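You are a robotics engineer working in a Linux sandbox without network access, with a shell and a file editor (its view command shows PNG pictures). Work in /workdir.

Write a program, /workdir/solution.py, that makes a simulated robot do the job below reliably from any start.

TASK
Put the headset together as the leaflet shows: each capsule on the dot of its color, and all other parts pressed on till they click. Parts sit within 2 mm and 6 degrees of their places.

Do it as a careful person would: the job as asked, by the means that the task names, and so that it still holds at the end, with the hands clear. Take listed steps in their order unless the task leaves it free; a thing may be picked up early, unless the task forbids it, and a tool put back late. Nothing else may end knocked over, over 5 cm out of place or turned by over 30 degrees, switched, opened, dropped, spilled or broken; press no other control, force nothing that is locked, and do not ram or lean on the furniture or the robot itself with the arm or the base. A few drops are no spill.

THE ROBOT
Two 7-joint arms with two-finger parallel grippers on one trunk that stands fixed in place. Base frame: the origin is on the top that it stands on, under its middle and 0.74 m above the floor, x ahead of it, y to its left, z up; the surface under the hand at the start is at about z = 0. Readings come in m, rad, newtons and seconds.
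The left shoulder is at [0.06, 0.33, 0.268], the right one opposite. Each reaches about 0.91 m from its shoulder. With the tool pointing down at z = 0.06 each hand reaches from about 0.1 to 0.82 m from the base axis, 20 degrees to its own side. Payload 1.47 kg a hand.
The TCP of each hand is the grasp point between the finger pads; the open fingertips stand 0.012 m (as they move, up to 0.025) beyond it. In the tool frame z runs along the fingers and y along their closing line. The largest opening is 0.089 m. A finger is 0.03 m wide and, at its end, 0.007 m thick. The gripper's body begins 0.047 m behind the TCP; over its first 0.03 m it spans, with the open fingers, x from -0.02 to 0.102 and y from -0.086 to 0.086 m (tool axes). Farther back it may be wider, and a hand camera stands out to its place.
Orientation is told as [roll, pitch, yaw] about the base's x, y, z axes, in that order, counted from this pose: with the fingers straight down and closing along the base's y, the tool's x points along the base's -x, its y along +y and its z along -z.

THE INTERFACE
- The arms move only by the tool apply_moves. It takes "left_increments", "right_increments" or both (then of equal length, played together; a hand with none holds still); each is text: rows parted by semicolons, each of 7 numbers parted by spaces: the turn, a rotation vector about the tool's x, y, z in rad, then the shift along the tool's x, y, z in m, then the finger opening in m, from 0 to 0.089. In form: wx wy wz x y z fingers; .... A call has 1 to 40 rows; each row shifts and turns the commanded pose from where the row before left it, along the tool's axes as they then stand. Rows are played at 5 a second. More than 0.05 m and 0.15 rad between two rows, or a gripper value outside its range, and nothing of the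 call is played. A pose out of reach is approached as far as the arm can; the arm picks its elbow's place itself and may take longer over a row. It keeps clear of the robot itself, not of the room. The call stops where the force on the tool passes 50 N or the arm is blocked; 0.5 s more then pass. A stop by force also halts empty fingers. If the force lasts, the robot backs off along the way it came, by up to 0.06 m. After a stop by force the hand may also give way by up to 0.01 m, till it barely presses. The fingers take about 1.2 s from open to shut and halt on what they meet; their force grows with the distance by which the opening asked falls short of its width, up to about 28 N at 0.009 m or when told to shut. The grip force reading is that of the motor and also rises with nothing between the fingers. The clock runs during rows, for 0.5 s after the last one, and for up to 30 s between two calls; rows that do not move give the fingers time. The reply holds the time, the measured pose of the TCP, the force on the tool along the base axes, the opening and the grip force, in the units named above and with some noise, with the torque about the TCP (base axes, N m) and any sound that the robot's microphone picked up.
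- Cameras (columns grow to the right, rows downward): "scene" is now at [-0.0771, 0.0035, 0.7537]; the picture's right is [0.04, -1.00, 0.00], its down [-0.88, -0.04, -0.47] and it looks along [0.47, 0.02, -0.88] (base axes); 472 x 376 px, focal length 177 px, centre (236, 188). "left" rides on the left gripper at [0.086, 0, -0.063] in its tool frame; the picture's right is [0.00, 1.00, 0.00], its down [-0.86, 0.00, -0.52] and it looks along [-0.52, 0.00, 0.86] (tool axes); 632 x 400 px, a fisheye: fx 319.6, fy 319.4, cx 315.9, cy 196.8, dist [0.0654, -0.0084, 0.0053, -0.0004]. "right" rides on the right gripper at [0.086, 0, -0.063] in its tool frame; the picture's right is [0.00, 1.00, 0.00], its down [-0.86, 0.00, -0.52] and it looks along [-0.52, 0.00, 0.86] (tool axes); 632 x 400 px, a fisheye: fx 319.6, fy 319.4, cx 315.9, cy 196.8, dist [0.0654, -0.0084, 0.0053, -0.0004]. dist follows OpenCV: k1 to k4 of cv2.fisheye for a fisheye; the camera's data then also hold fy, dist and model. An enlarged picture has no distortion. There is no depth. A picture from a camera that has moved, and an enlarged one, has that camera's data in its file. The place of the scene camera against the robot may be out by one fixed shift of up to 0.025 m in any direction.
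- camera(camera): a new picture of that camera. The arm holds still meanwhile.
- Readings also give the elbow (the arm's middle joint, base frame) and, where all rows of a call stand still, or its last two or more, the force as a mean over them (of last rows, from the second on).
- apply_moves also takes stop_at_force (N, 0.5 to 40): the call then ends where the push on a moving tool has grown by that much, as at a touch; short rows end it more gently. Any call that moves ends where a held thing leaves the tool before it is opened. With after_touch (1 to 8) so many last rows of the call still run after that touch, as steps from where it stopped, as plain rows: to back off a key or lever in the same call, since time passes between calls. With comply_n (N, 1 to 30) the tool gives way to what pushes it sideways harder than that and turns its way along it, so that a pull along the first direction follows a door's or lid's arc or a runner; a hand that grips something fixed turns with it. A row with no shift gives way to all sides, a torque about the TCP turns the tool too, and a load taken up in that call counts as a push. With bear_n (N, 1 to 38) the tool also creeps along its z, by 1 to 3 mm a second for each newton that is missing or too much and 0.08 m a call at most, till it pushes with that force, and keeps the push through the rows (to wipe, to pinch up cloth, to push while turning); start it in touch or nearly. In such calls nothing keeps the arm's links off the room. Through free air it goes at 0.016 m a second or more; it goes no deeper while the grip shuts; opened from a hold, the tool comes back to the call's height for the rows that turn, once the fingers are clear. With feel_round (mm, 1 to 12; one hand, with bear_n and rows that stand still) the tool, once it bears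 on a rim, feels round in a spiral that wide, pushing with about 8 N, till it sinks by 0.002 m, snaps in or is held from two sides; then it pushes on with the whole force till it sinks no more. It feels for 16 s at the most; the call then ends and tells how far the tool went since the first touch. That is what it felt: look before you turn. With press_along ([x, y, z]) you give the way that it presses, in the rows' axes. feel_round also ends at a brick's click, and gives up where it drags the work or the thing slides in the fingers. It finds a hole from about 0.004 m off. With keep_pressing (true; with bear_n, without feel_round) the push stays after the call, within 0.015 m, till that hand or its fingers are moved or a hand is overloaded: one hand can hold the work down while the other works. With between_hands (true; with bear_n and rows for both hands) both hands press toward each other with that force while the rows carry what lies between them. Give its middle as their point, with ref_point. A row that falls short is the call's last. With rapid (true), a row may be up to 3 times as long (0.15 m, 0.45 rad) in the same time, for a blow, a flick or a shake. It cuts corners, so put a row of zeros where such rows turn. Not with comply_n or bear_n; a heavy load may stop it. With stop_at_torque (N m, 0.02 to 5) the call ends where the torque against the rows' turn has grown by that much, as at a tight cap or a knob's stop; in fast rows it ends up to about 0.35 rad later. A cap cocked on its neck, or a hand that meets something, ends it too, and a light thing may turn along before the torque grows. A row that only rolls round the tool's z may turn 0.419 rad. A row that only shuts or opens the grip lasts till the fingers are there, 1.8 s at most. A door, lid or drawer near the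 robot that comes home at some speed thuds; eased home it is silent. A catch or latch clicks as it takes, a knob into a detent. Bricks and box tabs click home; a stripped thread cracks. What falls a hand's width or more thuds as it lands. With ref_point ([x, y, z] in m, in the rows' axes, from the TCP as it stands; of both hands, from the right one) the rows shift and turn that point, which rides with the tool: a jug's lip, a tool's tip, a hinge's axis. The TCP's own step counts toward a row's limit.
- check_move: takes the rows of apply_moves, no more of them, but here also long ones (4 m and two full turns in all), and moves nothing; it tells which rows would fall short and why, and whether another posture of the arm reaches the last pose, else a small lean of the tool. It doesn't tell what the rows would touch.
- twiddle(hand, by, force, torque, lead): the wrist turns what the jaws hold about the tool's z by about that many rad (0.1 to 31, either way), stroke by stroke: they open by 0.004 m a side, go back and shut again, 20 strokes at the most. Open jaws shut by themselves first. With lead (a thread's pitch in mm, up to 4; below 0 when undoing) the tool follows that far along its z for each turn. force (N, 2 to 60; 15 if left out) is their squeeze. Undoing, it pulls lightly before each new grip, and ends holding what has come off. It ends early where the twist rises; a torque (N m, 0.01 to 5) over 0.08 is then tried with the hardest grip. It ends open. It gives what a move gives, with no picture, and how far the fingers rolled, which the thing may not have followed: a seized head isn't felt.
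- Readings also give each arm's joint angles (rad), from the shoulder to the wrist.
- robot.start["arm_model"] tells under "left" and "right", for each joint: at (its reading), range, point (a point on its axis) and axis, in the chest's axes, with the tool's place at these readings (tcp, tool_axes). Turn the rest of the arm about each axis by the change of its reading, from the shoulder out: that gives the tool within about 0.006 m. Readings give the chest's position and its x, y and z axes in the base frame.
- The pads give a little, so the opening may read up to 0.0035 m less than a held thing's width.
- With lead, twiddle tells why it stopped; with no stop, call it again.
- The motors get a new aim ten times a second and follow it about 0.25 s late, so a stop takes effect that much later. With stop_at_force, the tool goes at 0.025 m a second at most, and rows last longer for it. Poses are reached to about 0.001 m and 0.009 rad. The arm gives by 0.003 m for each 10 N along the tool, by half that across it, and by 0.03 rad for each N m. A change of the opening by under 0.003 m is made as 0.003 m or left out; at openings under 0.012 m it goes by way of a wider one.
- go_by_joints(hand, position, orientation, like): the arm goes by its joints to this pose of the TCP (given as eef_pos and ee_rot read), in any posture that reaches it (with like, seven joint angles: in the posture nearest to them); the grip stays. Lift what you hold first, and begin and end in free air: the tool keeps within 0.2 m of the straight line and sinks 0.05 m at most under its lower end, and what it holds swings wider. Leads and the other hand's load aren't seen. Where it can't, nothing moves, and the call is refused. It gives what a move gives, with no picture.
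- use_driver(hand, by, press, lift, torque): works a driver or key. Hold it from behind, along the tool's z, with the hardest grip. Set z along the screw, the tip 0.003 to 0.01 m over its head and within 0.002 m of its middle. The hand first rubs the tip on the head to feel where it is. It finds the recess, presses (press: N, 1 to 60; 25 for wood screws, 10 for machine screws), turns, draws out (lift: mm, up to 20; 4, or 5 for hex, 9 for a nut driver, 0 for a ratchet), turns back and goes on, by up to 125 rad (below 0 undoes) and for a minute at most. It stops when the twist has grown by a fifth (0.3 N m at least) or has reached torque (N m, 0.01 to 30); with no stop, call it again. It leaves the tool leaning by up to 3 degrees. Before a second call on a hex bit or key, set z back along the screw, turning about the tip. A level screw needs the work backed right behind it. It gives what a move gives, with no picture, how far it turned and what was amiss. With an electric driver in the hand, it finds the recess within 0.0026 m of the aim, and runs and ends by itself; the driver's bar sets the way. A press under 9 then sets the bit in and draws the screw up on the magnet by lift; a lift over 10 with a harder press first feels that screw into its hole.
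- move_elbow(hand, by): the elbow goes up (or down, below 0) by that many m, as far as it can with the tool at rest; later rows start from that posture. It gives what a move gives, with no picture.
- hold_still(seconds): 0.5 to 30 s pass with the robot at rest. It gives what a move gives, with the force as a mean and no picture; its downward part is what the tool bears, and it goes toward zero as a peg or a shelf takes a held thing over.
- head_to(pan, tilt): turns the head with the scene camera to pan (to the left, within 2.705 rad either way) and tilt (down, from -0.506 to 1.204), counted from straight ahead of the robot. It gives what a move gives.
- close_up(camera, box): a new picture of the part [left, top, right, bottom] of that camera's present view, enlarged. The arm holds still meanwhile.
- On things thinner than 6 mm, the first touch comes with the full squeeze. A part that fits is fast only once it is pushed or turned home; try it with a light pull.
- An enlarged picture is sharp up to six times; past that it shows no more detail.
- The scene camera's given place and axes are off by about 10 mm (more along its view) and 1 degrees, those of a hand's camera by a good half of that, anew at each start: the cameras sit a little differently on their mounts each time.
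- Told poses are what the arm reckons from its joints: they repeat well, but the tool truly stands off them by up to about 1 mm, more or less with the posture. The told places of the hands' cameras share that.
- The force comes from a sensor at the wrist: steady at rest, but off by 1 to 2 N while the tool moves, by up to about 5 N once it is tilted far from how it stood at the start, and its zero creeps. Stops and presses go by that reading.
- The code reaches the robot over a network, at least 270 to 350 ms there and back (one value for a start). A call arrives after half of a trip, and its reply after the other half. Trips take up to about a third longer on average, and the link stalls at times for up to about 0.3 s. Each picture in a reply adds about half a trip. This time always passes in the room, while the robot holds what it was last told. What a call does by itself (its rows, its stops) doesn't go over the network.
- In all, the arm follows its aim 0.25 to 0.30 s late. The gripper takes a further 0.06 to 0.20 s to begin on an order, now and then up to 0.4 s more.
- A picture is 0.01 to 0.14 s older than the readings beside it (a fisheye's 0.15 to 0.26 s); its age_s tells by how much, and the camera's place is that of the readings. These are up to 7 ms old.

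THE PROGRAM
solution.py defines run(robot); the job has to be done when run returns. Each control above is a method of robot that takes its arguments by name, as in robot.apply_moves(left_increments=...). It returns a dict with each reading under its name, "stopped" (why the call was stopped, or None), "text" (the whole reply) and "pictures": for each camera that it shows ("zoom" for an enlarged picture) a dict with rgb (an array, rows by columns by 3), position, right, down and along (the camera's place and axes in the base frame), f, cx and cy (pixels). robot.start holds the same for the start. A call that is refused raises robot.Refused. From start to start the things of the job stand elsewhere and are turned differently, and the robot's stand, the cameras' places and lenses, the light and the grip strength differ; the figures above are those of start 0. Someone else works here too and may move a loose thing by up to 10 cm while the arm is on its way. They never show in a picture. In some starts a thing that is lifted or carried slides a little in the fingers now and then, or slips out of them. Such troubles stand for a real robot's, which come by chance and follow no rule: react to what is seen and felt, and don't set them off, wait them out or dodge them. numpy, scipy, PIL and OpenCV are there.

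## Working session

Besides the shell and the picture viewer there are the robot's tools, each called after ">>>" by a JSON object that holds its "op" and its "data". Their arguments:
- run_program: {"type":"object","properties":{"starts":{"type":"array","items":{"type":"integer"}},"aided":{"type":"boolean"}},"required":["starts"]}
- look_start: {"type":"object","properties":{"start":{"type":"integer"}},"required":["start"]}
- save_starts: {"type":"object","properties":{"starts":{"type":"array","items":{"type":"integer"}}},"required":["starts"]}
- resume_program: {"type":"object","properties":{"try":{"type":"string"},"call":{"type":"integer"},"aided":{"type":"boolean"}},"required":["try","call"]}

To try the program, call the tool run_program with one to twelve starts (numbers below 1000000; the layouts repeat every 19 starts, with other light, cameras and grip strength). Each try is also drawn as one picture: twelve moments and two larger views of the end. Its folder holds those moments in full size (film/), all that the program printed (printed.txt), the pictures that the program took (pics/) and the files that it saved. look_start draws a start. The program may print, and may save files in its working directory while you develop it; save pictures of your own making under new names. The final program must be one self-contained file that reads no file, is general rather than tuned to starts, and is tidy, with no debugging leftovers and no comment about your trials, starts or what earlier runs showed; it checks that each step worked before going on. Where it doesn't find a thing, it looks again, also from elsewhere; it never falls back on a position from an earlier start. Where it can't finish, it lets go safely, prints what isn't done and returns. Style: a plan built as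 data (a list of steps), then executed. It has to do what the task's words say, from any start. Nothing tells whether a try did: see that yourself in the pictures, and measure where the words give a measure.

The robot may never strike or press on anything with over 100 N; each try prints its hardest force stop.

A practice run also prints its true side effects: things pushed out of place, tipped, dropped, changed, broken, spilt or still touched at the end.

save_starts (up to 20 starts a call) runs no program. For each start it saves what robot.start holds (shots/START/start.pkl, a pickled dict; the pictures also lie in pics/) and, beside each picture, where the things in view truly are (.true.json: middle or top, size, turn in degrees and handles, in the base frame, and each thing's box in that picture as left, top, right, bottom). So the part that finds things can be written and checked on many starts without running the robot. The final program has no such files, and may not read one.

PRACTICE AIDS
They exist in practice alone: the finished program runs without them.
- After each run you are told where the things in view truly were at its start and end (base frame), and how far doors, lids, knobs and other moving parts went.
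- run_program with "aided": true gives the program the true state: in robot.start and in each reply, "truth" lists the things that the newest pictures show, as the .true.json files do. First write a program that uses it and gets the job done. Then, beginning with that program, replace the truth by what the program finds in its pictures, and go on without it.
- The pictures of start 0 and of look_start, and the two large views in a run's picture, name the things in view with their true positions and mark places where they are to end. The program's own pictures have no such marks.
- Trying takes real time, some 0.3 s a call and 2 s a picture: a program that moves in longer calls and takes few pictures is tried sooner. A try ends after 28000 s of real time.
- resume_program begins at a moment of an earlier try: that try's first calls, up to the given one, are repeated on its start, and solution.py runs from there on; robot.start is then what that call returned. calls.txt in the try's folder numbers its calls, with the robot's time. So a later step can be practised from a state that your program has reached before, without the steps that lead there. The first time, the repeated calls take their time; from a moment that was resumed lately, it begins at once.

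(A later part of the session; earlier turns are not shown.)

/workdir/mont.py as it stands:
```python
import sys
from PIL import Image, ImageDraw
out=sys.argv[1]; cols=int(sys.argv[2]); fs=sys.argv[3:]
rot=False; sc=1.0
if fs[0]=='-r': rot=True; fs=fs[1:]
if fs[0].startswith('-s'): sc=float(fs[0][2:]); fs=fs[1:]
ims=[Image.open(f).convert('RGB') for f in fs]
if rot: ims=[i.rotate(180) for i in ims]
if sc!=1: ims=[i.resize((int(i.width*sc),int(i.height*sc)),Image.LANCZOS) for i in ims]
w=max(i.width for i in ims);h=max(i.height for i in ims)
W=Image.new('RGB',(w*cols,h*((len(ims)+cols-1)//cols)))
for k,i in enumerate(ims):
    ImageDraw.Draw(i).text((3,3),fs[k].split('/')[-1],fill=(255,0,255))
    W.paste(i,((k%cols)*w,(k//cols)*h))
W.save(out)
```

```bash
cd /workdir; cat runs/013_start0/printed.txt | cut -c1-220 | tail -90; ls runs/013_start0 runs/013_start0/pics; tail -5 runs/013_start0/calls.txt | cut -c1-200
```

```text
  337.3 left p[280.4  87.4  40.1] err[ 0.6  0.2 -0.2] tilt0.002 F[-0.2  0.   0.3] T[-0.01 -0.03  0.  ] w16.0 g28.3 
  339.3 left p[280.6  86.9  37.2] err[1.2 0.1 7.9] tilt0.003 F[ 0.  -0.1  0.8] T[-0.03 -0.07  0.  ] w16.0 g27.5 {'stop_at_force': 3} stopped in row 6 (left hand): the force on the tool changed by as much as was asked; th
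OFF (0, 0) [0.15 0.51 8.9 ]
  340.6 left p[280.   86.8  41.7] err[-0.6 -0.1  0.4] tilt0.002 F[-0.2  0.2  0.1] T[-0.04 -0.03  0.01] w16.0 g28.0 
  341.7 left p[279.1  86.7  40.3] err[-0.4  0.6  0. ] tilt0.002 F[-0.2  0.   0.2] T[ 0.   -0.04  0.  ] w16.0 g27.8 
  342.8 left p[279.3  85.6  40.4] err[-1.1 -0.1  0.1] tilt0.002 F[-0.1  0.1  0.1] T[-0.01 -0.02  0.  ] w16.0 g28.1 
  344.0 left p[280.4  86.8  40.2] err[-0.8  0.4 -0.1] tilt0.003 F[-0.1  0.2  0.2] T[-0.03 -0.03  0.01] w16.0 g27.9 
  345.1 left p[280.8  86.7  40.3] err[-0.   0.8  0. ] tilt0.002 F[-0.2  0.   0.2] T[-0.01 -0.04  0.01] w16.0 g27.9 
  347.1 left p[280.   86.   37.3] err[-0.1  0.4  8. ] tilt0.002 F[-0.3  0.2  1.1] T[ 0.   -0.06  0.  ] w16.0 g28.2 {'stop_at_force': 3} stopped in row 6 (left hand): the force on the tool changed by as much as was asked;
OFF (0.7, 0) [ 0.96 -0.13  8.99]
  348.2 left p[279.8  86.1  41.4] err[-0.2  0.1  0.1] tilt0.002 F[-0.2  0.1  0. ] T[-0.01 -0.03  0.  ] w16.0 g27.6 
  349.3 left p[279.6  86.9  40.4] err[-0.4 -0.1  0.1] tilt0.003 F[-0.1 -0.1  0.3] T[ 0.01 -0.03  0.  ] w16.0 g27.7 
  350.4 left p[279.7  88.1  40.5] err[-0.7  0.3  0.2] tilt0.002 F[-0.2 -0.2  0.2] T[ 0.03 -0.04  0.01] w16.0 g28.4 
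  351.5 left p[280.9  87.1  40.3] err[ 0.2 -0.3  0. ] tilt0.003 F[ 0.  -0.2  0.4] T[ 0.02 -0.01  0.  ] w16.0 g28.2 
  352.6 left p[279.7  88.1  40. ] err[-0.1  0.1 -0.3] tilt0.002 F[0.  0.  0.3] T[-0.01  0.    0.  ] w16.0 g28.3 
  354.6 left p[279.8  88.1  37.1] err[-0.3  0.5  7.8] tilt0.002 F[-0.3  0.3  0.6] T[-0.03 -0.03  0.  ] w16.0 g28.0 {'stop_at_force': 3} stopped in row 6 (left hand): the force on the tool changed by as much as was asked;
OFF (-0.7, 0) [-0.96 -0.23  8.79]
  356.1 left p[279.8  88.2  41.4] err[0.  0.1 0.1] tilt0.007 F[-0.3 -0.1  0.1] T[ 0.01 -0.04  0.  ] w16.0 g27.9 
  357.2 left p[280.8  86.9  40.3] err[-0.  -0.1  0. ] tilt0.007 F[-0.2  0.   0.2] T[ 0.   -0.03  0.  ] w16.0 g28.2 
  358.3 left p[280.7  87.2  40.2] err[-0.   0.1 -0.1] tilt0.007 F[-0.2  0.   0.3] T[ 0.   -0.03  0.  ] w16.0 g27.8 
  360.4 left p[280.8  87.5  37.3] err[0.1 0.4 8. ] tilt0.007 F[ 0.2 -0.1  0.7] T[-0.03 -0.03  0.  ] w16.0 g27.7 {'stop_at_force': 3} stopped in row 6 (left hand): the force on the tool changed by as much as was asked; th
OFF (0, 0.7) [-0.5   1.    9.18]
  361.4 left p[280.7  86.8  41.4] err[-0.1 -0.7  0.1] tilt0.002 F[-0.2  0.   0.2] T[-0.01 -0.03  0.  ] w16.0 g28.1 
  362.6 left p[278.7  86.7  40.3] err[-0.7 -0.3  0. ] tilt0.002 F[-0.7  0.2 -0.1] T[-0.02 -0.1   0.01] w16.0 g27.8 
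  363.7 left p[279.8  86.5  40.5] err[-0.2 -0.8  0.2] tilt0.002 F[-0.1 -0.1  0.1] T[ 0.   -0.02  0.01] w16.0 g27.8 
  364.9 left p[279.5  87.9  40.2] err[-0.   0.1 -0.1] tilt0.002 F[-0.1  0.   0.3] T[ 0.   -0.02  0.  ] w16.0 g27.9 
  366.0 left p[279.6  86.5  40.3] err[ 0.3 -0.4  0. ] tilt0.002 F[-0.1  0.   0.1] T[-0.01 -0.01  0.  ] w16.0 g28.3 
  368.1 left p[278.7  86.7  37.3] err[-0.4 -0.7  8. ] tilt0.002 F[0.2 0.1 0.9] T[ 0.   -0.06  0.01] w16.0 g27.9 {'stop_at_force': 3} stopped in row 6 (left hand): the force on the tool changed by as much as was asked; th
OFF (0, -0.7) [ 0.2  -1.4   8.99]
  369.2 left p[279.5  86.8  41.5] err[0.8 0.1 0.2] tilt0.002 F[-0.1 -0.2  0. ] T[ 0.02 -0.02  0.  ] w16.0 g27.7 
  370.3 left p[280.6  85.9  40.5] err[ 0.8 -0.1  0.2] tilt0.003 F[-0.2 -0.2 -0.1] T[ 0.02 -0.03  0.  ] w16.0 g27.4 
  371.4 left p[279.5  85.9  40.2] err[ 0.2  0.2 -0.1] tilt0.002 F[-0.1 -0.1 -0.1] T[ 0.01 -0.02  0.01] w16.0 g27.1 
  372.6 left p[280.6  84.6  40.5] err[ 0.7 -0.8  0.2] tilt0.002 F[-0.1  0.   0.2] T[ 0.01 -0.03  0.  ] w16.0 g28.2 
  373.7 left p[279.4  86.   40.3] err[-0.  -0.5  0. ] tilt0.002 F[-0.2  0.   0. ] T[ 0.   -0.03  0.  ] w16.0 g28.1 
  375.8 left p[280.   86.   37.3] err[-0.1 -0.1  8. ] tilt0.002 F[0.2 0.2 0.6] T[-0.05 -0.03  0.  ] w16.0 g28.0 {'stop_at_force': 3} stopped in row 6 (left hand): the force on the tool changed by as much as was asked; th
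OFF (1.4, 0) [ 1.14 -0.13  8.99]
  376.8 left p[279.9  86.3  41.5] err[-0.1  0.3  0.2] tilt0.002 F[ 0.  -0.1  0.1] T[ 0.02 -0.01  0.  ] w16.0 g27.5 
  377.9 left p[280.   89.5  40.1] err[ 0.   0.6 -0.2] tilt0.002 F[-0.1  0.   0.2] T[-0.01 -0.01  0.01] w16.0 g28.3 
  379.0 left p[279.9  87.8  40.3] err[-0.  0.  0.] tilt0.002 F[-0.1 -0.1  0.1] T[ 0.01 -0.02  0.01] w16.0 g27.9 
  380.1 left p[279.9  88.   40.2] err[-0.1 -0.4 -0.1] tilt0.002 F[-0.1 -0.1  0.1] T[ 0.01 -0.02  0.01] w16.0 g28.1 
  381.3 left p[279.9  89.   40.1] err[-0.1  0.2 -0.2] tilt0.002 F[-0.1  0.   0.1] T[ 0.   -0.02  0.01] w16.0 g28.2 
  383.4 left p[280.4  88.9  37.3] err[0.3 0.7 8. ] tilt0.002 F[0.2 0.  0.8] T[ 0.02 -0.04  0.01] w16.0 g28.1 {'stop_at_force': 3} stopped in row 6 (left hand): the force on the tool changed by as much as was asked; the c
OFF (-1.4, 0) [-1.91  0.41  8.99]
  384.5 left p[280.2  88.9  41.4] err[-0.2  0.   0.1] tilt0.002 F[ 0.  -0.2  0.4] T[0.01 0.   0.  ] w16.0 g27.8 
  385.7 left p[281.7  86.7  40.4] err[ 0.1 -0.2  0.1] tilt0.003 F[-0.2 -0.1  0.2] T[ 0.   -0.04  0.  ] w16.0 g27.7 
  386.9 left p[281.5  87.   40.3] err[ 0.2 -0.3  0. ] tilt0.002 F[0.1 0.2 0. ] T[-0.03 -0.01  0.  ] w16.0 g28.1 
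  388.9 left p[280.6  87.   37.4] err[-0.7 -0.3  8.1] tilt0.002 F[ 0.3 -0.1  0.4] T[-0.02 -0.01  0.  ] w16.0 g28.6 {'stop_at_force': 3} stopped in row 6 (left hand): the force on the tool changed by as much as was asked;
OFF (0, 1.4) [-0.01  0.52  9.09]
  390.0 left p[280.4  87.5  41.6] err[-0.2  0.5  0.3] tilt0.002 F[ 0.  -0.2  0.2] T[0.03 0.   0.  ] w16.0 g27.7 
  391.2 left p[278.2  87.2  40.3] err[-0.3  0.   0. ] tilt0.007 F[0.  0.1 0.2] T[-0.01  0.    0.  ] w16.0 g27.7 
  392.3 left p[278.5  87.2  40.5] err[-0.4  0.3  0.2] tilt0.007 F[0.  0.  0.2] T[-0.01  0.    0.  ] w16.0 g27.8 
  393.4 left p[279.5  87.1  40.6] err[0.5 0.4 0.3] tilt0.007 F[-0.1 -0.1  0.2] T[ 0.   -0.02  0.  ] w16.0 g27.8 
  394.5 left p[278.1  87.2  40.3] err[-0.1  0.7  0. ] tilt0.007 F[-0.1 -0.2  0.1] T[ 0.03 -0.02  0.01] w16.0 g27.8 
  396.7 left p[278.6  86.   37. ] err[-0.1 -0.3  7.7] tilt0.009 F[-0.5  0.1  2.9] T[ 0.03 -0.06  0.01] w16.0 g28.0 {'stop_at_force': 3} stopped in row 7 (left hand): the force on the tool changed by as much as was asked;
OFF (0, -1.4) [ 1.13 -1.22  8.92]
  398.0 left p[278.6  86.6  40.9] err[ 0.   0.6 -0.4] tilt0.005 F[ 0.  -0.1  0.1] T[ 0.01 -0.01  0.  ] w16.0 g27.8 
  399.1 left p[279.5  86.5  40.8] err[-0.6  0.2  0.5] tilt0.005 F[ 0.  -0.1  0.1] T[ 0.   -0.01  0.  ] w16.0 g27.4 
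  400.3 left p[280.7  87.8  40.4] err[0.1 1.  0.1] tilt0.005 F[ 0.  -0.1  0.3] T[ 0.01 -0.01  0.  ] w16.0 g27.7 
  401.4 left p[279.5  86.6  40.7] err[-0.4  0.5  0.4] tilt0.004 F[ 0.  -0.3  0.3] T[0.04 0.01 0.  ] w16.0 g27.8 
  402.5 left p[279.5  86.7  40.7] err[-1.   0.2  0.4] tilt0.004 F[ 0.1 -0.2  0.3] T[0.03 0.   0.  ] w16.0 g27.7 
  404.5 left p[280.7  87.2  37.3] err[-0.3  0.4  8. ] tilt0.004 F[ 0.1 -0.2  0.6] T[ 0.02 -0.04  0.  ] w16.0 g27.2 {'stop_at_force': 3} stopped in row 6 (left hand): the force on the tool changed by as much as was asked;
OFF (0, 0) [-0.2   0.57  8.95]
  405.6 left p[280.6  87.   41.7] err[-0.1 -0.2  0.4] tilt0.008 F[-0.2 -0.7  0.2] T[ 0.09 -0.03  0.  ] w16.0 g27.4 
  407.1 left p[327.7  57.6  76. ] err[-0.5 -0.4  0.5] tilt0.008 F[ 0.1 -0.4 -0.1] T[0.04 0.02 0.  ] w16.0 g27.7 
frame [333.24   3.02  -0.21] -1.5246001393890762 0.5971582252468756 200
  411.0 left p[281.2  87.8  50.2] err[-0.6 -0.1 -0.3] tilt0.005 F[ 0.1 -0.1  0.3] T[0.02 0.01 0.  ] w16.0 g27.9 
held [ 20.19  -0.37 -28.36] -> [ 20.06  -0.04 -28.72] [-90.58  -4.15   0.5 ] 0.7542257358919452 196
  413.9 left p[282.4  84.   40.8] err[-0.9 -0.4  0.3] tilt0.008 F[-0.3 -0.1  0.3] T[ 0.01 -0.05  0.  ] w16.0 g27.8 
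  415.1 left p[282.3  85.1  40.4] err[-1.   0.2 -0.1] tilt0.008 F[-0.1 -0.1  0.2] T[ 0.01 -0.02  0.  ] w16.0 g28.4 
  416.2 left p[283.2  84.1  40.5] err[-0.1 -0.3 -0. ] tilt0.008 F[ 0.  -0.3  0.3] T[ 0.04 -0.01  0.  ] w16.0 g27.4 
  417.3 left p[282.2  85.2  40.4] err[-0.3  0.3 -0.1] tilt0.008 F[-0.1 -0.3  0.1] T[ 0.04 -0.03  0.  ] w16.0 g28.2 
  419.6 left p[282.3  84.8  37.4] err[-0.4  0.5  7.9] tilt0.008 F[ 0.3 -0.1  0.8] T[ 0.01 -0.03  0.01] w16.0 g26.9 {'stop_at_force': 3} stopped in row 7 (left hand): the force on the tool changed by as much as was asked;
  421.1 left p[282.5  84.2  37.3] err[ 0.2 -0.6  0.9] tilt0.007 F[-1.4  1.1  5.9] T[ 0.04 -0.08  0.03] w16.0 g27.5 
  422.5 left p[282.8  83.7  37.2] err[ 0.5 -1.1  1.8] tilt0.005 F[-1.8  2.1 10.4] T[ 0.06 -0.17  0.05] w16.0 g27.5 
  424.1 left p[284.1  81.5  37. ] err[ 1.8 -3.3  2.6] tilt0.008 F[-2.6  2.8 15.9] T[ 0.07 -0.25  0.05] w16.0 g27.4 
  425.6 left p[284.2  81.3  37. ] err[ 1.9 -3.5  3.6] tilt0.007 F[-2.1  1.9 14.8] T[ 0.08 -0.25  0.04] w16.0 g27.7 
  427.1 left p[284.6  81.   36.2] err[ 2.3 -3.8  3.8] tilt0.006 F[-4.5  4.7 23. ] T[ 0.13 -0.13  0.04] w16.0 g27.3 
  428.6 left p[284.7  80.5  35.6] err[ 2.4 -4.3  4.2] tilt0.008 F[-4.4  4.7 25.6] T[ 0.16 -0.23  0.03] w16.0 g27.8 
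  430.1 left p[285.2  80.2  35.2] err[ 2.9 -4.6  4.8] tilt0.005 F[-4.7  2.9 24.9] T[ 0.1  -0.19  0.  ] w16.0 g27.9 
  431.6 left p[285.9  80.   33.4] err[ 3.6 -4.8  4. ] tilt0.007 F[-0.2  0.7 17.5] T[ 0.05 -0.23 -0.02] w16.0 g27.4 
  433.1 left p[286.1  79.9  32.9] err[ 3.8 -4.9  4.5] tilt0.008 F[-2.9  2.8 23.5] T[ 0.13 -0.28  0.03] w16.0 g28.3 
  434.6 left p[286.5  79.4  32.2] err[ 4.2 -5.4  4.8] tilt0.007 F[-4.6  5.7 29.8] T[ 0.15 -0.27  0.  ] w16.0 g27.8 
  436.2 left p[287.   79.1  31.2] err[ 4.7 -5.7  4.8] tilt0.008 F[-3.2  3.6 29. ] T[ 0.1  -0.31 -0.01] w16.0 g27.7 
  437.7 left p[287.3  78.7  30.4] err[ 5.  -6.1  5. ] tilt0.010 F[-4.   4.7 33.2] T[ 0.12 -0.31  0.04] w16.0 g27.5 
held [ 20.06  -0.04 -28.72] -> [ 19.35  -0.41 -22.5 ] [-90.86  -7.2    0.22] 0.7557701351850353 192
  440.2 left p[282.5  85.   30.6] err[0.2 0.2 0.2] tilt0.007 F[ 0.4 -1.   1.8] T[ 0.06 -0.05 -0.01] w16.0 g28.2 
  441.5 left p[282.5  85.2  30.5] err[0.2 0.4 0.1] tilt0.007 F[-0.2 -0.4  0.4] T[ 0.06 -0.03  0.  ] w20.7 g0.0 
  442.9 left p[281.5  85.3  91.6] err[-0.9  0.7  0.1] tilt0.007 F[-0.2 -0.3  0.2] T[ 0.04 -0.02  0.  ] w20.7 g0.1 
  444.0 left p[281.5  85.3  91.5] err[-0.9  0.7 -0. ] tilt0.004 F[-0.1 -0.3  0.1] T[ 0.04 -0.02  0.  ] w20.7 g0.0 
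boom [299.6   86.58   4.7 ] [-89.2   -1.88  -0.39] 0.4622647942932561
runs/013_start0:
calls.txt
dbg_000.png
dbg_001.png
dbg_002.png
dbg_003.png
dbg_004.png
dbg_005.png
film
film.png
pics
printed.txt
solution.py

runs/013_start0/pics:
249_zoom.json
249_zoom.png
250_left.json
250_left.png
252_zoom.json
252_zoom.png
255_zoom.json
255_zoom.png
316_zoom.json
316_zoom.png
317_zoom.json
317_zoom.png
320_zoom.json
320_zoom.png
339_zoom.json
339_zoom.png
344_zoom.json
344_zoom.png
294 440.2 s apply_moves
295 441.5 s apply_moves
296 442.9 s apply_moves
297 444.0 s apply_moves
298 444.4 s close_up
```

View /workdir/start0/pics/000_scene.png

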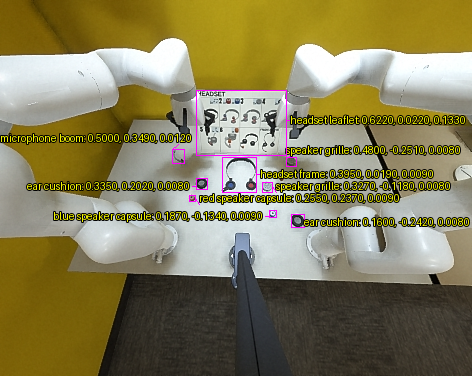

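```bash
cd /workdir; cat dev/x2.py; cat dev/x3.py; cat tab.py; python3 tab.py 0 1
```

```text
def ball(p, r): return np.array(p) + r * np.vstack([np.eye(3), -np.eye(3)])
def run(robot):
    L, R = Hand(robot, "left"), Hand(robot, "right")
    L.mount = Pose([2.84, -1.16, 13.52], turn(np.array([0.55, -0.82, -0.13]) * 0.01))
    R.move(Pose.level([330, -450, 330]))
    h = L
    F = Pose.level([331.9, 8.6, 0], -1.5565)
    def views(xy, r, yaws):
        for yaw in yaws:
            for z, back in ((75, 0), (40, 70)):
                h.move(Pose.level(np.r_[xy, z] - back * radial(np.array(yaw)), yaw))
                h.play([h.aim])
                h.look(ball([*xy, 10], r))
            h.move(Pose.level([*xy, 100], yaw))
    def pick(shape, xy, yaw, width, tip, squeeze=0, lever=20, ayaw=0, spin=0, big=40, off=(0, 0, 0)):
        g = Pose.level([*xy, 0], ayaw)
        c = g([0, 0, 8]) if shape is not BOOM else g([26, -37, 8])
        h.move(Pose.level([*h.aim.p[:2], 100], h.aim.yaw), Pose.level([*c[:2], 100], yaw), Pose.level([*c[:2], 75], yaw), opening=width + 16)
        v = h.look(ball(c, big))
        f = locate(v, shape, g, [6, 6, 0, 0, 0, spin], [5, 5, 0.3, 0, 0, spin], lever)
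        print("part", f.pose.p, f.pose.yaw, f.quality, f.count); show(v, [(shape, f.pose)], "pick")
        goal = Pose.level([*f.pose(off)[:2], tip + fingertips(width)], yaw if shape is not BOOM else f.pose.yaw + yaw - ayaw)
        h.move(goal.shifted(UP * 25), goal)
        h.grip(squeeze)
        held = h.pose.inverse() * Pose([*f.pose.p[:2], 0], f.pose.R)
        h.move(goal.shifted(UP * 60))
        return held
    def measure(shape, held, lever=20, spin=0, big=36):
        g = h.pose * held
        v = h.look(ball(g([0, 0, 8]) if shape is not BOOM else g([13, -25, 8]), big))
        f = locate(v, shape, g, [3, 1, 3, 0, 0, spin], [5, 5, 5, 0.02, 0.05, spin], lever, h.pose.R, step=1)
        if f.quality < 0.6:
            f2 = locate(v, shape, g, [10, 0, 12, 0, 0.2, spin], [5, 5, 5, 0.02, 0.05, spin], lever, h.pose.R, step=1.2)
            f = max(f, f2, key=lambda f: f.quality)
        now = h.pose.inverse() * f.pose
        print("held", held.p, "->", now.p, Rotation.from_matrix(now.R).as_euler("zyx", degrees=True), f.quality, f.count); show(v, [(shape, f.pose)], "held")
        return now
    def profile(most, depth):
        for _ in range(depth):
            p = h.aim.shifted(-UP)
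            h.play([p] * 3)
            if h.reading("ft_force")[2] > most: break
    def seat_look(S, at, block, yaw=0, back=45, z=80, big=35):
        seat = F(at)
        h.move(Pose.level(np.r_[seat[:2], z] + back * radial(np.array(yaw)), yaw))
        v = h.look(ball(seat, big), [(block[0], h.pose * block[1])])
        f = locate(v, S, F, [3, 3, 0, 0, 0, 0], [5, 5, 0.5, 0, 0, 0.002], 60)
        print("frame", f.pose.p, f.pose.yaw, f.quality, f.count); show(v, [(S, f.pose)], "seat")
        return f.pose
    def capsule(xy, side):
        held = pick(CAPSULE, xy, 0.3, 28, 10, big=28)
        f = seat_look(FRAME, [side, 0, 5.1], (CAPSULE, held))
        held = measure(CAPSULE, held, big=25)
        goal = Pose.level(f([side, 0, 5.1]) - held.p, 0)
        h.move(goal.shifted(UP * 30), goal.shifted(UP * 12))
        h.move(goal.shifted(-UP * 2), stride=1.5, stop_at_force=4)
        h.grip(42)
        h.move(goal.shifted(UP * 60))
    def grille(xy, side):
        held = pick(GRILLE, xy, 0, 47, 6, spin=0.53, lever=14)
        f = seat_look(Shape().join(FRAME).join(CAPSULE, (side, 0, 5.1), False), [side, 0, 5.1], (GRILLE, held))
        held = measure(GRILLE, held, spin=0.05)
        goal = Pose.level(f([side, 0, 8.9]) - held.p, 0)
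        print("goal", goal.p)
        h.move(goal.shifted(UP * 30), goal.shifted(UP * 16))
        h.move(goal.shifted(UP * 6), stride=2.5)
        profile(33, 20)
        measure(GRILLE, held, spin=0.05)
        h.move(Pose.level([*h.aim.p[:2], h.pose.p[2]], 0))
        h.grip(62)
        h.move(goal.shifted(UP * 60))
        h.look(ball(F([side, 0, 15]), 35))
    capsule((255.5, 236.4), 50)
    capsule((187, -134), -50)
    grille((327, -118.5), 50)
    grille((480, -251), -50)
    h.move(Pose.level([373, -193, 100], 0))
    views((373, -193), 22, [0])
    h.move(Pose.level([335, 202, 100], 0))
    views((335.4, 201.8), 40, [0, 1.5])
    held = pick(CUSHION, (335.4, 201.8), 0.3, 57, 5, squeeze=54.5, big=45)
    held = measure(CUSHION, held, big=40)
    S = Shape().join(FRAME).join(GRILLE, (50, 0, 8.9), False)
    f = seat_look(S, [50, 0, 15], (CUSHION, held), back=55, z=95)
    held = measure(CUSHION, held, big=40)
    goal = Pose.level(f([50, 0, 25.5]) - held.p, 0)
    print("goal", goal.p)
    h.move(goal.shifted(UP * 20), goal.shifted(UP * 8))
    h.move(goal.shifted(UP * 2), stride=2)
    profile(5, 14)
    h.look(ball(F([50, 0, 25]), 40))
    h.grip(70)
    h.move(goal.shifted(UP * 30))
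    h.look(ball(F([50, 0, 25]), 40))
    h.grip(36)
    h.move(Pose.level(f([50, 0, 44 + fingertips(36)]), 0), stride=5)
    profile(33, 30)
    h.move(goal.shifted(UP * 40))
    h.look(ball(F([50, 0, 25]), 40))


def ball(p, r): return np.array(p) + r * np.vstack([np.eye(3), -np.eye(3)])
def run(robot):
    L, R = Hand(robot, "left"), Hand(robot, "right")
    L.mount = Pose([2.84, -1.16, 13.52], turn(np.array([0.55, -0.82, -0.13]) * 0.01))
    h = L
    F = Pose.level([330, 6, 0], -1.525)
    def views(xy, r, yaws):
        for yaw in yaws:
            for z, back in ((75, 0), (40, 70)):
                h.move(Pose.level(np.r_[xy, z] - back * radial(np.array(yaw)), yaw))
                h.play([h.aim])
                h.look(ball([*xy, 10], r))
            h.move(Pose.level([*xy, 100], yaw))
    def pick(shape, xy, yaw, width, tip, squeeze=0, lever=20, ayaw=0, spin=0, big=40, off=(0, 0, 0)):
        g = Pose.level([*xy, 0], ayaw)
        c = g([0, 0, 8]) if shape is not BOOM else g([26, -37, 8])
        h.move(Pose.level([*h.aim.p[:2], 100], h.aim.yaw), Pose.level([*c[:2], 100], yaw), Pose.level([*c[:2], 75], yaw), opening=width + 16)
        v = h.look(ball(c, big))
        f = locate(v, shape, g, [6, 6, 0, 0, 0, spin], [5, 5, 0.3, 0, 0, spin], lever)
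        print("part", f.pose.p, f.pose.yaw, f.quality, f.count); show(v, [(shape, f.pose)], "pick")
        goal = Pose.level([*f.pose(off)[:2], tip + fingertips(width)], yaw if shape is not BOOM else f.pose.yaw + yaw - ayaw)
        h.move(goal.shifted(UP * 25), goal)
        h.grip(squeeze)
        held = h.pose.inverse() * Pose([*f.pose.p[:2], 0], f.pose.R)
        h.move(goal.shifted(UP * 60))
        return held
    def measure(shape, held, lever=20, spin=0, big=36):
        g = h.pose * held
        v = h.look(ball(g([0, 0, 8]) if shape is not BOOM else g([13, -25, 8]), big))
        f = locate(v, shape, g, [3, 1, 3, 0, 0, spin], [5, 5, 5, 0.02, 0.05, spin], lever, h.pose.R, step=1)
        if f.quality < 0.6:
            f2 = locate(v, shape, g, [10, 0, 12, 0, 0.2, spin], [5, 5, 5, 0.02, 0.05, spin], lever, h.pose.R, step=1.2)
            f = max(f, f2, key=lambda f: f.quality)
        now = h.pose.inverse() * f.pose
        print("held", held.p, "->", now.p, Rotation.from_matrix(now.R).as_euler("zyx", degrees=True), f.quality, f.count); show(v, [(shape, f.pose)], "held")
        return now
    def profile(most, depth):
        for _ in range(depth):
            p = h.aim.shifted(-UP)
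            h.play([p] * 3)
            if h.reading("ft_force")[2] > most: break
    def seat_look(S, at, block, yaw=0, back=45, z=80, big=35):
        seat = F(at)
        h.move(Pose.level(np.r_[seat[:2], z] + back * radial(np.array(yaw)), yaw))
        v = h.look(ball(seat, big), [(block[0], h.pose * block[1])])
        f = locate(v, S, F, [3, 3, 0, 0, 0, 0], [5, 5, 0.5, 0, 0, 0.002], 60)
        print("frame", f.pose.p, f.pose.yaw, f.quality, f.count); show(v, [(S, f.pose)], "seat")
        return f.pose
    def capsule(xy, side):
        held = pick(CAPSULE, xy, 0.3, 28, 10, big=28)
        f = seat_look(FRAME, [side, 0, 5.1], (CAPSULE, held))
        held = measure(CAPSULE, held, big=25)
        goal = Pose.level(f([side, 0, 5.1]) - held.p, 0)
        h.move(goal.shifted(UP * 30), goal.shifted(UP * 12))
        h.move(goal.shifted(-UP * 2), stride=1.5, stop_at_force=4)
        h.grip(42)
        h.move(goal.shifted(UP * 60))
    def grille(xy, side):
        held = pick(GRILLE, xy, 0, 47, 6, spin=0.53, lever=14)
        f = seat_look(Shape().join(FRAME).join(CAPSULE, (side, 0, 5.1), False), [side, 0, 5.1], (GRILLE, held))
        held = measure(GRILLE, held, spin=0.05)
        goal = Pose.level(f([side, 0, 8.9]) - held.p, 0)
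        print("goal", goal.p)
        h.move(goal.shifted(UP * 30), goal.shifted(UP * 16))
        h.move(goal.shifted(UP * 6), stride=2.5)
        profile(33, 20)
        measure(GRILLE, held, spin=0.05)
        h.move(Pose.level([*h.aim.p[:2], h.pose.p[2]], 0))
        h.grip(62)
        h.move(goal.shifted(UP * 60))
        h.look(ball(F([side, 0, 15]), 35))

    h.move(Pose.level([330, 0, 120], 0), Pose.level([330, 200, 120], 0))
    R.move(Pose.level([250, -242, 100], 1.2), Pose.level([159, -243, 100], 1.8), opening=75)
    R.move(Pose.level([159, -243, 27], 1.8))
    R.grip(54.5)
    R.move(Pose.level([159, -243, 80], 1.8), Pose.level([250, -130, 80], 1.2), Pose.level([250, -130, 28], 1.2))
    R.grip(75)
    R.move(Pose.level([250, -130, 100], 1.2), Pose.level([330, -450, 330], 0))
    held = pick(CUSHION, (250, -130), 0, 57, 5, squeeze=54.5, big=45)
    S = Shape().join(FRAME).join(GRILLE, (-50, 0, 9))
    seat = F([-50, 0, 9])
    h.move(Pose.level([seat[0] + 55, seat[1], 95], 0))
    v = h.look(ball(seat + UP * 10, 35), [(CUSHION, h.pose * held)])
    f = locate(v, GRILLE, Pose(seat), [4, 4, 0, 0, 0, 0.53], [5, 5, 0.5, 0, 0, 0.2], 14)
    print("grille", f.pose.p, f.quality); show(v, [(GRILLE, f.pose)], "seat")
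    held = measure(CUSHION, held, big=40)
    goal = Pose.level(f.pose.p + UP * 10 - held.p, 0)
    h.move(goal.shifted(UP * 20), goal.shifted(UP * 10))
    h.move(goal.shifted(-UP * 3), stride=1.5, stop_at_force=4)
    h.grip(66)
    h.move(goal.shifted(UP * 30))
    h.move(Pose.level([*f.pose.p[:2], 41 + fingertips(36)], 0), opening=36)
    h.move(Pose.level([*f.pose.p[:2], 36 + fingertips(36) - 16], 0), stride=1.5, stop_at_force=22)
    h.move(goal.shifted(UP * 40))
    h.move(goal.shifted(UP * 40))
    h.look(ball(F([-50, 0, 25]), 40))
    held = pick(BOOM, (533.6, 379.5), 0, 16, 2, lever=50, ayaw=-1.445, spin=0.05, big=62, off=(0, -17, 0))
    held = measure(BOOM, held, lever=50, spin=0.03, big=55)
    S = Shape().join(FRAME)
    for x in (-50, 50): S.join(GRILLE_BODY, (x, 0, 9), False).join(CUSHION, (x, 0, 19), False)
    peg = F([-84, -27, 3])
    def hand_for(block): return Pose.level(block.p - turn(UP * (block.yaw - held.yaw)) @ held.p, block.yaw - held.yaw)
    g = hand_for(Pose.level(peg, F.yaw))
    h.move(Pose.level([*h.aim.p[:2], 120], h.aim.yaw), g.shifted([0, 20, 95]), g.shifted([0, 20, 45]))
    v = h.look(ball(F([-76, -20, 3]), 28), [(BOOM, h.pose * held)])
    f = locate(v, S, F, [5, 5, 0, 0, 0, 0.03], [5, 5, 0.5, 0, 0, 0.05], 60)
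    print("frame", f.pose.p, f.pose.yaw, f.quality, f.count); show(v, [(S, f.pose)], "seat")
    held = measure(BOOM, held, lever=50, spin=0.03, big=55)
    goal = hand_for(Pose.level(f.pose([-84, -27, 3]), f.pose.yaw))
    print("goal", goal.p, goal.yaw)
    h.move(goal.shifted(UP * 35), goal.shifted(UP * 14))
    h.move(goal.shifted(UP * 9), stride=2)
    h.look(ball(peg, 25))
    profile(22, 22)
    h.look(ball(peg, 25))
    measure(BOOM, held, lever=50, spin=0.03, big=55)
    h.move(Pose.level([*h.aim.p[:2], h.pose.p[2]], h.aim.yaw))
    h.grip(21)
    h.move(goal.shifted(UP * 60))
    h.move(goal.shifted(UP * 60))
    g = f.pose * Pose([-84, -27, 3])
    v = h.look(ball(g([26, -37, 8]), 62))
    f = locate(v, BOOM, g, [3, 3, 3, 0, 0, 0.03], [5, 5, 5, 0.05, 0.05, 0.05], 50, step=1)
    print("boom", f.pose.p, Rotation.from_matrix(f.pose.R).as_euler("zyx", degrees=True), f.quality); show(v, [(BOOM, f.pose)], "boom")
import json,glob,pickle
import sys
for s in map(int,sys.argv[1:]):
    d=pickle.load(open(f'shots/{s}/start.pkl','rb'))
    print('---',s,d['left_eef_pos'],d['right_eef_pos'],d['left_ee_rot'],d['right_ee_rot'],d['head pan, tilt'])
    seen={}
    for c in ('scene','left','right'):
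        for t in json.load(open(f'shots/{s}/pics/000_{c}.true.json'))['things']:
            k=(t['name'],tuple(t['centre']))
            seen.setdefault(k,[t,''])
            if 'box' in t: seen[k][1]+=c[0]
    for k,(t,c) in sorted(seen.items()):
        print('   ',t['name'].ljust(22),t['centre'],t['size'],t['yaw'],t['tilt'],c,{a:b for a,b in t.items() if a not in('name','centre','size','yaw','tilt','box','foot_top_z')} or '')
--- 0 [0.4206, 0.1936, 0.2661] [0.435, -0.1578, 0.2509] [0.0, 0.0, 0.0] [0.0, 0.0, 0.0] [0.042, 1.084]
    blue speaker capsule   [0.187, -0.134, 0.009] [0.028, 0.028, 0.017] 113.0 0 slr 
    ear cushion            [0.16, -0.242, 0.008] [0.057, 0.057, 0.017] -151.0 0 sr 
    ear cushion            [0.335, 0.202, 0.008] [0.057, 0.057, 0.017] -130.0 0 slr 
    foam windscreen        [0.373, -0.193, 0.012] [0.02, 0.02, 0.023] 4.0 0 lr 
    headset frame          [0.395, 0.019, 0.009] [0.168, 0.2, 0.018] -89.0 0 slr 
    headset leaflet        [0.622, 0.022, 0.133] [0.42, 0.193, 0.265] -90.0 0 slr 
    microphone boom        [0.5, 0.349, 0.012] [0.068, 0.09, 0.024] -83.0 0 slr 
    red speaker capsule    [0.255, 0.237, 0.009] [0.028, 0.028, 0.017] 66.0 0 slr 
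    speaker grille         [0.327, -0.118, 0.008] [0.047, 0.047, 0.017] 78.0 0 slr 
    speaker grille         [0.48, -0.251, 0.008] [0.047, 0.047, 0.017] -62.0 0 slr 
--- 1 [0.3968, 0.5334, 0.3258] [0.3876, 0.0575, 0.2979] [-0.001, 0.002, 0.0] [0.0, 0.002, 0.005] [0.546, 1.049]
    blue speaker capsule   [0.139, 0.021, 0.009] [0.028, 0.028, 0.017] -130.0 0 slr 
    ear cushion            [0.267, -0.056, 0.008] [0.057, 0.057, 0.017] -79.0 0 slr 
    ear cushion            [0.345, 0.619, 0.008] [0.057, 0.057, 0.017] 86.0 0 lr 
    foam windscreen        [0.038, 0.229, 0.012] [0.02, 0.02, 0.023] -171.0 0 sl 
    headset frame          [0.277, 0.321, 0.009] [0.168, 0.2, 0.018] -36.0 0 slr 
    headset leaflet        [0.513, -0.059, 0.133] [0.42, 0.193, 0.265] -138.0 0 slr 
    microphone boom        [0.584, 0.413, 0.012] [0.068, 0.09, 0.024] -40.0 0 slr 
    red speaker capsule    [0.542, 0.321, 0.009] [0.028, 0.028, 0.017] 3.0 0 slr 
    speaker grille         [0.403, 0.089, 0.008] [0.047, 0.047, 0.017] 59.0 0 slr 
    speaker grille         [0.486, 0.367, 0.008] [0.047, 0.047, 0.017] 60.0 0 slr 
```

```bash
cd /workdir; head -12 runs/013_start0/printed.txt | cut -c1-200; grep -n "held\|part\|frame" runs/010_start0/printed.txt | grep -v left | cut -c1-200; ls runs/010_start0/pics | head -60; sed -n 195,215p runs/010_start0/calls.txt; tail -40 runs/010_start0/printed.txt | cut -c1-170
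```

```text
  327.9 left p[328.7  57.4  74.8] err[ 0.5 -0.6 -0.7] tilt0.004 F[-0.3 -0.5  0. ] T[ 0.04 -0.06  0.  ] w16.0 g27.5 
frame [331.36   5.28  -0.1 ] -1.520868200039816 0.5966545313225323 201
  331.0 left p[281.6  87.6  50. ] err[-0.2 -0.3 -0.5] tilt0.004 F[ 0.  -0.2 -0.1] T[ 0.01 -0.01  0.  ] w16.0 g28.2 
held [ 17.7   0.  -27.5] -> [ 20.19  -0.37 -28.36] [-90.47  -4.35   0.42] 0.7514823145075482 208
  333.9 left p[281.   87.2  40.2] err[ 1.   0.2 -0.1] tilt0.002 F[-0.1  0.2  0.2] T[-0.02 -0.02  0.  ] w16.0 g28.0 
  335.1 left p[278.9  86.2  40. ] err[-0.2 -0.6 -0.3] tilt0.002 F[-0.1  0.   0.2] T[-0.01 -0.02  0.  ] w16.0 g28.2 
  336.2 left p[280.4  87.5  40.1] err[ 0.2 -0.2 -0.2] tilt0.003 F[0.  0.1 0.3] T[-0.01 -0.01  0.  ] w16.0 g28.1 
  337.3 left p[280.4  87.4  40.1] err[ 0.6  0.2 -0.2] tilt0.002 F[-0.2  0.   0.3] T[-0.01 -0.03  0.  ] w16.0 g28.3 
  339.3 left p[280.6  86.9  37.2] err[1.2 0.1 7.9] tilt0.003 F[ 0.  -0.1  0.8] T[-0.03 -0.07  0.  ] w16.0 g27.5 {'stop_at_force': 3} stopped in row 6 (left hand): the force on the tool changed by as m
OFF (0, 0) [0.15 0.51 8.9 ]
  340.6 left p[280.   86.8  41.7] err[-0.6 -0.1  0.4] tilt0.002 F[-0.2  0.2  0.1] T[-0.04 -0.03  0.01] w16.0 g28.0 
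  341.7 left p[279.1  86.7  40.3] err[-0.4  0.6  0. ] tilt0.002 F[-0.2  0.   0.2] T[ 0.   -0.04  0.  ] w16.0 g27.8 
9:part [ 253.07 -125.34    0.01] 1.0211135707201735e-13 0.11232130564878597 178
15:held [  0.62   0.6  -26.8 ] -> [ 11.8    0.63 -19.87] [ 0.14 12.47  0.  ] 0.28689434722149776 151
25:part [533.82 379.33  -0.12] -1.446515729342922 0.7665285082715666 392
29:held [ 17.41   3.07 -27.5 ] -> [ 14.79   1.22 -29.14] [-84.77  -1.14   0.24] 0.35139476615220105 306
31:frame [331.57   5.39   0.09] -1.5167998170099544 0.5597620364324913 62
32:held [ 14.79   1.22 -29.14] -> [ 18.05   0.53 -28.24] [-88.99  -0.34   0.57] 0.6148427095752845 305
45:held [ 18.05   0.53 -28.24] -> [ 17.71  -0.4  -27.3 ] [-90.15  -0.78   1.74] 0.7419493737142204 336
210_zoom.json
210_zoom.png
211_left.json
211_left.png
212_right.json
212_right.png
222_zoom.json
222_zoom.png
227_zoom.json
227_zoom.png
228_zoom.json
228_zoom.png
238_zoom.json
238_zoom.png
240_zoom.json
240_zoom.png
245_zoom.json
245_zoom.png
247_zoom.json
247_zoom.png
248_zoom.json
248_zoom.png
251_zoom.json
251_zoom.png
262_zoom.json
262_zoom.png
263_zoom.json
263_zoom.png
269_zoom.json
269_zoom.png
195 300.4 s apply_moves
196 302.0 s apply_moves
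197 305.7 s apply_moves
198 306.7 s apply_moves
199 308.0 s apply_moves
200 308.3 s close_up
201 313.4 s apply_moves
202 313.8 s close_up
203 315.7 s apply_moves
204 317.4 s apply_moves
205 318.7 s apply_moves
206 319.1 s close_up
207 324.3 s apply_moves
208 324.7 s close_up
209 326.0 s close_up
210 327.9 s apply_moves
211 329.4 s apply_moves
212 329.7 s close_up
213 331.4 s apply_moves
214 333.0 s apply_moves
215 334.5 s apply_moves
  288.1 left p[ 252.4 -126.    26.8] err[-0.7 -0.7  0.1] tilt0.003 F[0.  0.  0.2] T[-0.01  0.01  0.  ] w55.0 g0.2 
  289.4 left p[ 252.4 -125.4   86. ] err[-0.7 -0.1 -0.7] tilt0.003 F[-0.1  0.2 -0.1] T[-0.02 -0.02  0.  ] w55.0 g0.0 
  291.5 left p[382.   55.4  95.4] err[-0.7 -0.5  0.4] tilt0.002 F[-0.3 -0.5  0. ] T[ 0.05 -0.03  0.  ] w55.0 g0.1 
grille [328.25  55.14   9.16] 0.8698773853647539
held [  0.62   0.6  -26.8 ] -> [ 11.8    0.63 -19.87] [ 0.14 12.47  0.  ] 0.28689434722149776 151
  295.1 left p[315.4  53.7  49.3] err[-1.  -0.8  0.3] tilt0.000 F[0.1 0.  0.3] T[0.   0.01 0.  ] w55.0 g0.0 
  297.8 left p[316.   53.8  36. ] err[-0.4 -0.7 -0. ] tilt0.000 F[-0.1 -0.1  0.3] T[ 0.01 -0.02  0.01] w55.0 g0.0 {'stop_at_force': 4}
  299.3 left p[316.   53.8  36. ] err[-0.4 -0.7 -0. ] tilt0.000 F[-0.1 -0.1  0.3] T[ 0.02 -0.03  0.  ] w65.9 g0.1 
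  300.4 left p[315.4  53.9  69.5] err[-1.  -0.6  0.5] tilt0.003 F[-0.1  0.1  0. ] T[-0.02 -0.01  0.  ] w65.9 g0.0 
  302.0 left p[327.6  55.   66.1] err[-0.6 -0.1  0.8] tilt0.002 F[-0.3 -0.1  0.3] T[ 0.02 -0.04  0.  ] w35.9 g0.2 
  305.7 left p[328.9  53.6  50.1] err[ 0.7 -1.5  5.8] tilt0.002 F[-1.8  1.7 11.4] T[0.12 0.06 0.01] w36.3 g1.9 {'stop_at_force': 22}
  306.7 left p[315.6  54.5  79.4] err[-0.8 -0.   0.4] tilt0.002 F[-0.2  0.2  0.1] T[-0.03 -0.02  0.  ] w35.9 g0.2 
  308.0 left p[315.9  54.3  79.6] err[-0.5 -0.2  0.6] tilt0.000 F[-0.1 -0.2  0.1] T[ 0.03 -0.02  0.  ] w35.9 g0.1 
  313.4 left p[500.  348.6  75. ] err[-0.2 -0.5  0. ] tilt0.003 F[-0.1 -0.1  0.3] T[ 0.01 -0.02  0.  ] w32.0 g0.1 
part [533.82 379.33  -0.12] -1.446515729342922 0.7665285082715666 392
  315.7 left p[516.3 376.2  27.3] err[-0.7 -1.  -0.1] tilt0.004 F[ 0.1 -0.1  0.2] T[0.   0.02 0.  ] w32.0 g0.1 
  317.4 left p[516.4 376.3  27.5] err[-0.6 -0.9  0.1] tilt0.000 F[-0.1 -0.1  0.3] T[ 0.   -0.02  0.  ] w16.0 g27.8 
  318.7 left p[516.2 376.5  88.1] err[-0.8 -0.7  0.7] tilt0.002 F[0.1 0.2 0. ] T[-0.02  0.01  0.  ] w16.0 g28.0 
held [ 17.41   3.07 -27.5 ] -> [ 14.79   1.22 -29.14] [-84.77  -1.14   0.24] 0.35139476615220105 306
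  324.3 left p[283.2 107.2  77.9] err[-1.2 -0.9  0.8] tilt0.002 F[-0.1  0.   0.3] T[ 0.   -0.02  0.  ] w16.0 g27.8 
frame [331.57   5.39   0.09] -1.5167998170099544 0.5597620364324913 62
held [ 14.79   1.22 -29.14] -> [ 18.05   0.53 -28.24] [-88.99  -0.34   0.57] 0.6148427095752845 305
goal [282.05  86.63  31.33] 0.03633835302906419
  327.9 left p[281.5  85.9  45.9] err[-0.5 -0.7  0.6] tilt0.000 F[-0.1  0.1 -0.2] T[ 0.   -0.03  0.  ] w16.0 g27.8 
  329.4 left p[282.   85.7  41.1] err[-0.  -0.9  0.8] tilt0.000 F[-0.1 -0.2  0.3] T[ 0.02 -0.03  0.  ] w16.0 g28.3 
  331.4 left p[281.7  85.6  40.1] err[-0.3 -1.   0.8] tilt0.000 F[-0.2 -0.1  0.3] T[ 0.02 -0.04  0.  ] w16.0 g27.9 
  333.0 left p[281.6  85.7  39. ] err[-0.4 -0.9  0.7] tilt0.000 F[-0.2  0.1  0.3] T[-0.02 -0.03  0.01] w16.0 g28.0 
  334.5 left p[281.6  85.7  37.9] err[-0.4 -0.9  0.6] tilt0.000 F[-0.2  0.2  0.2] T[-0.03 -0.03  0.  ] w16.0 g28.1 
  336.0 left p[281.9  85.5  37.5] err[-0.1 -1.1  1.2] tilt0.002 F[-0.9  0.7  3.2] T[ 0.   -0.04  0.02] w16.0 g28.4 
  337.5 left p[281.8  84.9  37.5] err[-0.2 -1.7  2.2] tilt0.003 F[-0.3  1.1  4.8] T[ 0.04 -0.08  0.03] w16.0 g27.9 
  339.0 left p[281.8  84.8  37.5] err[-0.2 -1.8  3.2] tilt0.003 F[-1.7  2.   9.4] T[ 0.08 -0.1   0.04] w16.0 g27.8 
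  340.5 left p[282.6  84.   37.3] err[ 0.6 -2.6  4. ] tilt0.005 F[-3.4  2.9 15.1] T[ 0.14 -0.18  0.06] w16.0 g27.9 
  342.0 left p[283.6  82.9  37.2] err[ 1.6 -3.7  4.9] tilt0.009 F[-3.6  3.  18.8] T[ 0.15 -0.29  0.06] w16.0 g28.2 
  343.6 left p[284.1  82.3  36.5] err[ 2.1 -4.3  5.2] tilt0.011 F[-5.1  4.  24.3] T[ 0.24 -0.33  0.1 ] w16.4 g27.9 
held [ 18.05   0.53 -28.24] -> [ 17.71  -0.4  -27.3 ] [-90.15  -0.78   1.74] 0.7419493737142204 336
  346.0 left p[281.7  86.   37.1] err[-0.3 -0.6  0.6] tilt0.003 F[ 0.3 -0.4  1.3] T[ 0.   -0.06  0.  ] w16.4 g28.0 
  347.4 left p[281.4  86.1  37. ] err[-0.6 -0.5  0.5] tilt0.002 F[ 0.  -0.1  0.3] T[ 0.01 -0.01  0.  ] w21.1 g0.2 
  348.7 left p[281.2  86.   91.6] err[-0.8 -0.6  0.3] tilt0.005 F[ 0.  -0.2  0.4] T[ 0.02 -0.01  0.  ] w21.1 g0.0 
  349.8 left p[281.2  86.   91.4] err[-0.8 -0.6  0.1] tilt0.002 F[-0.2 -0.1  0.4] T[ 0.02 -0.03  0.  ] w21.1 g0.2 
boom [300.21  87.37   5.47] [-87.99  -2.65   2.44] 0.682409113979338
```

```bash
cd /workdir; python3 mont.py /tmp/m.png 2 runs/013_start0/dbg_000.png runs/013_start0/dbg_001.png runs/013_start0/dbg_004.png runs/013_start0/dbg_005.png
```

```text
(no output)
```

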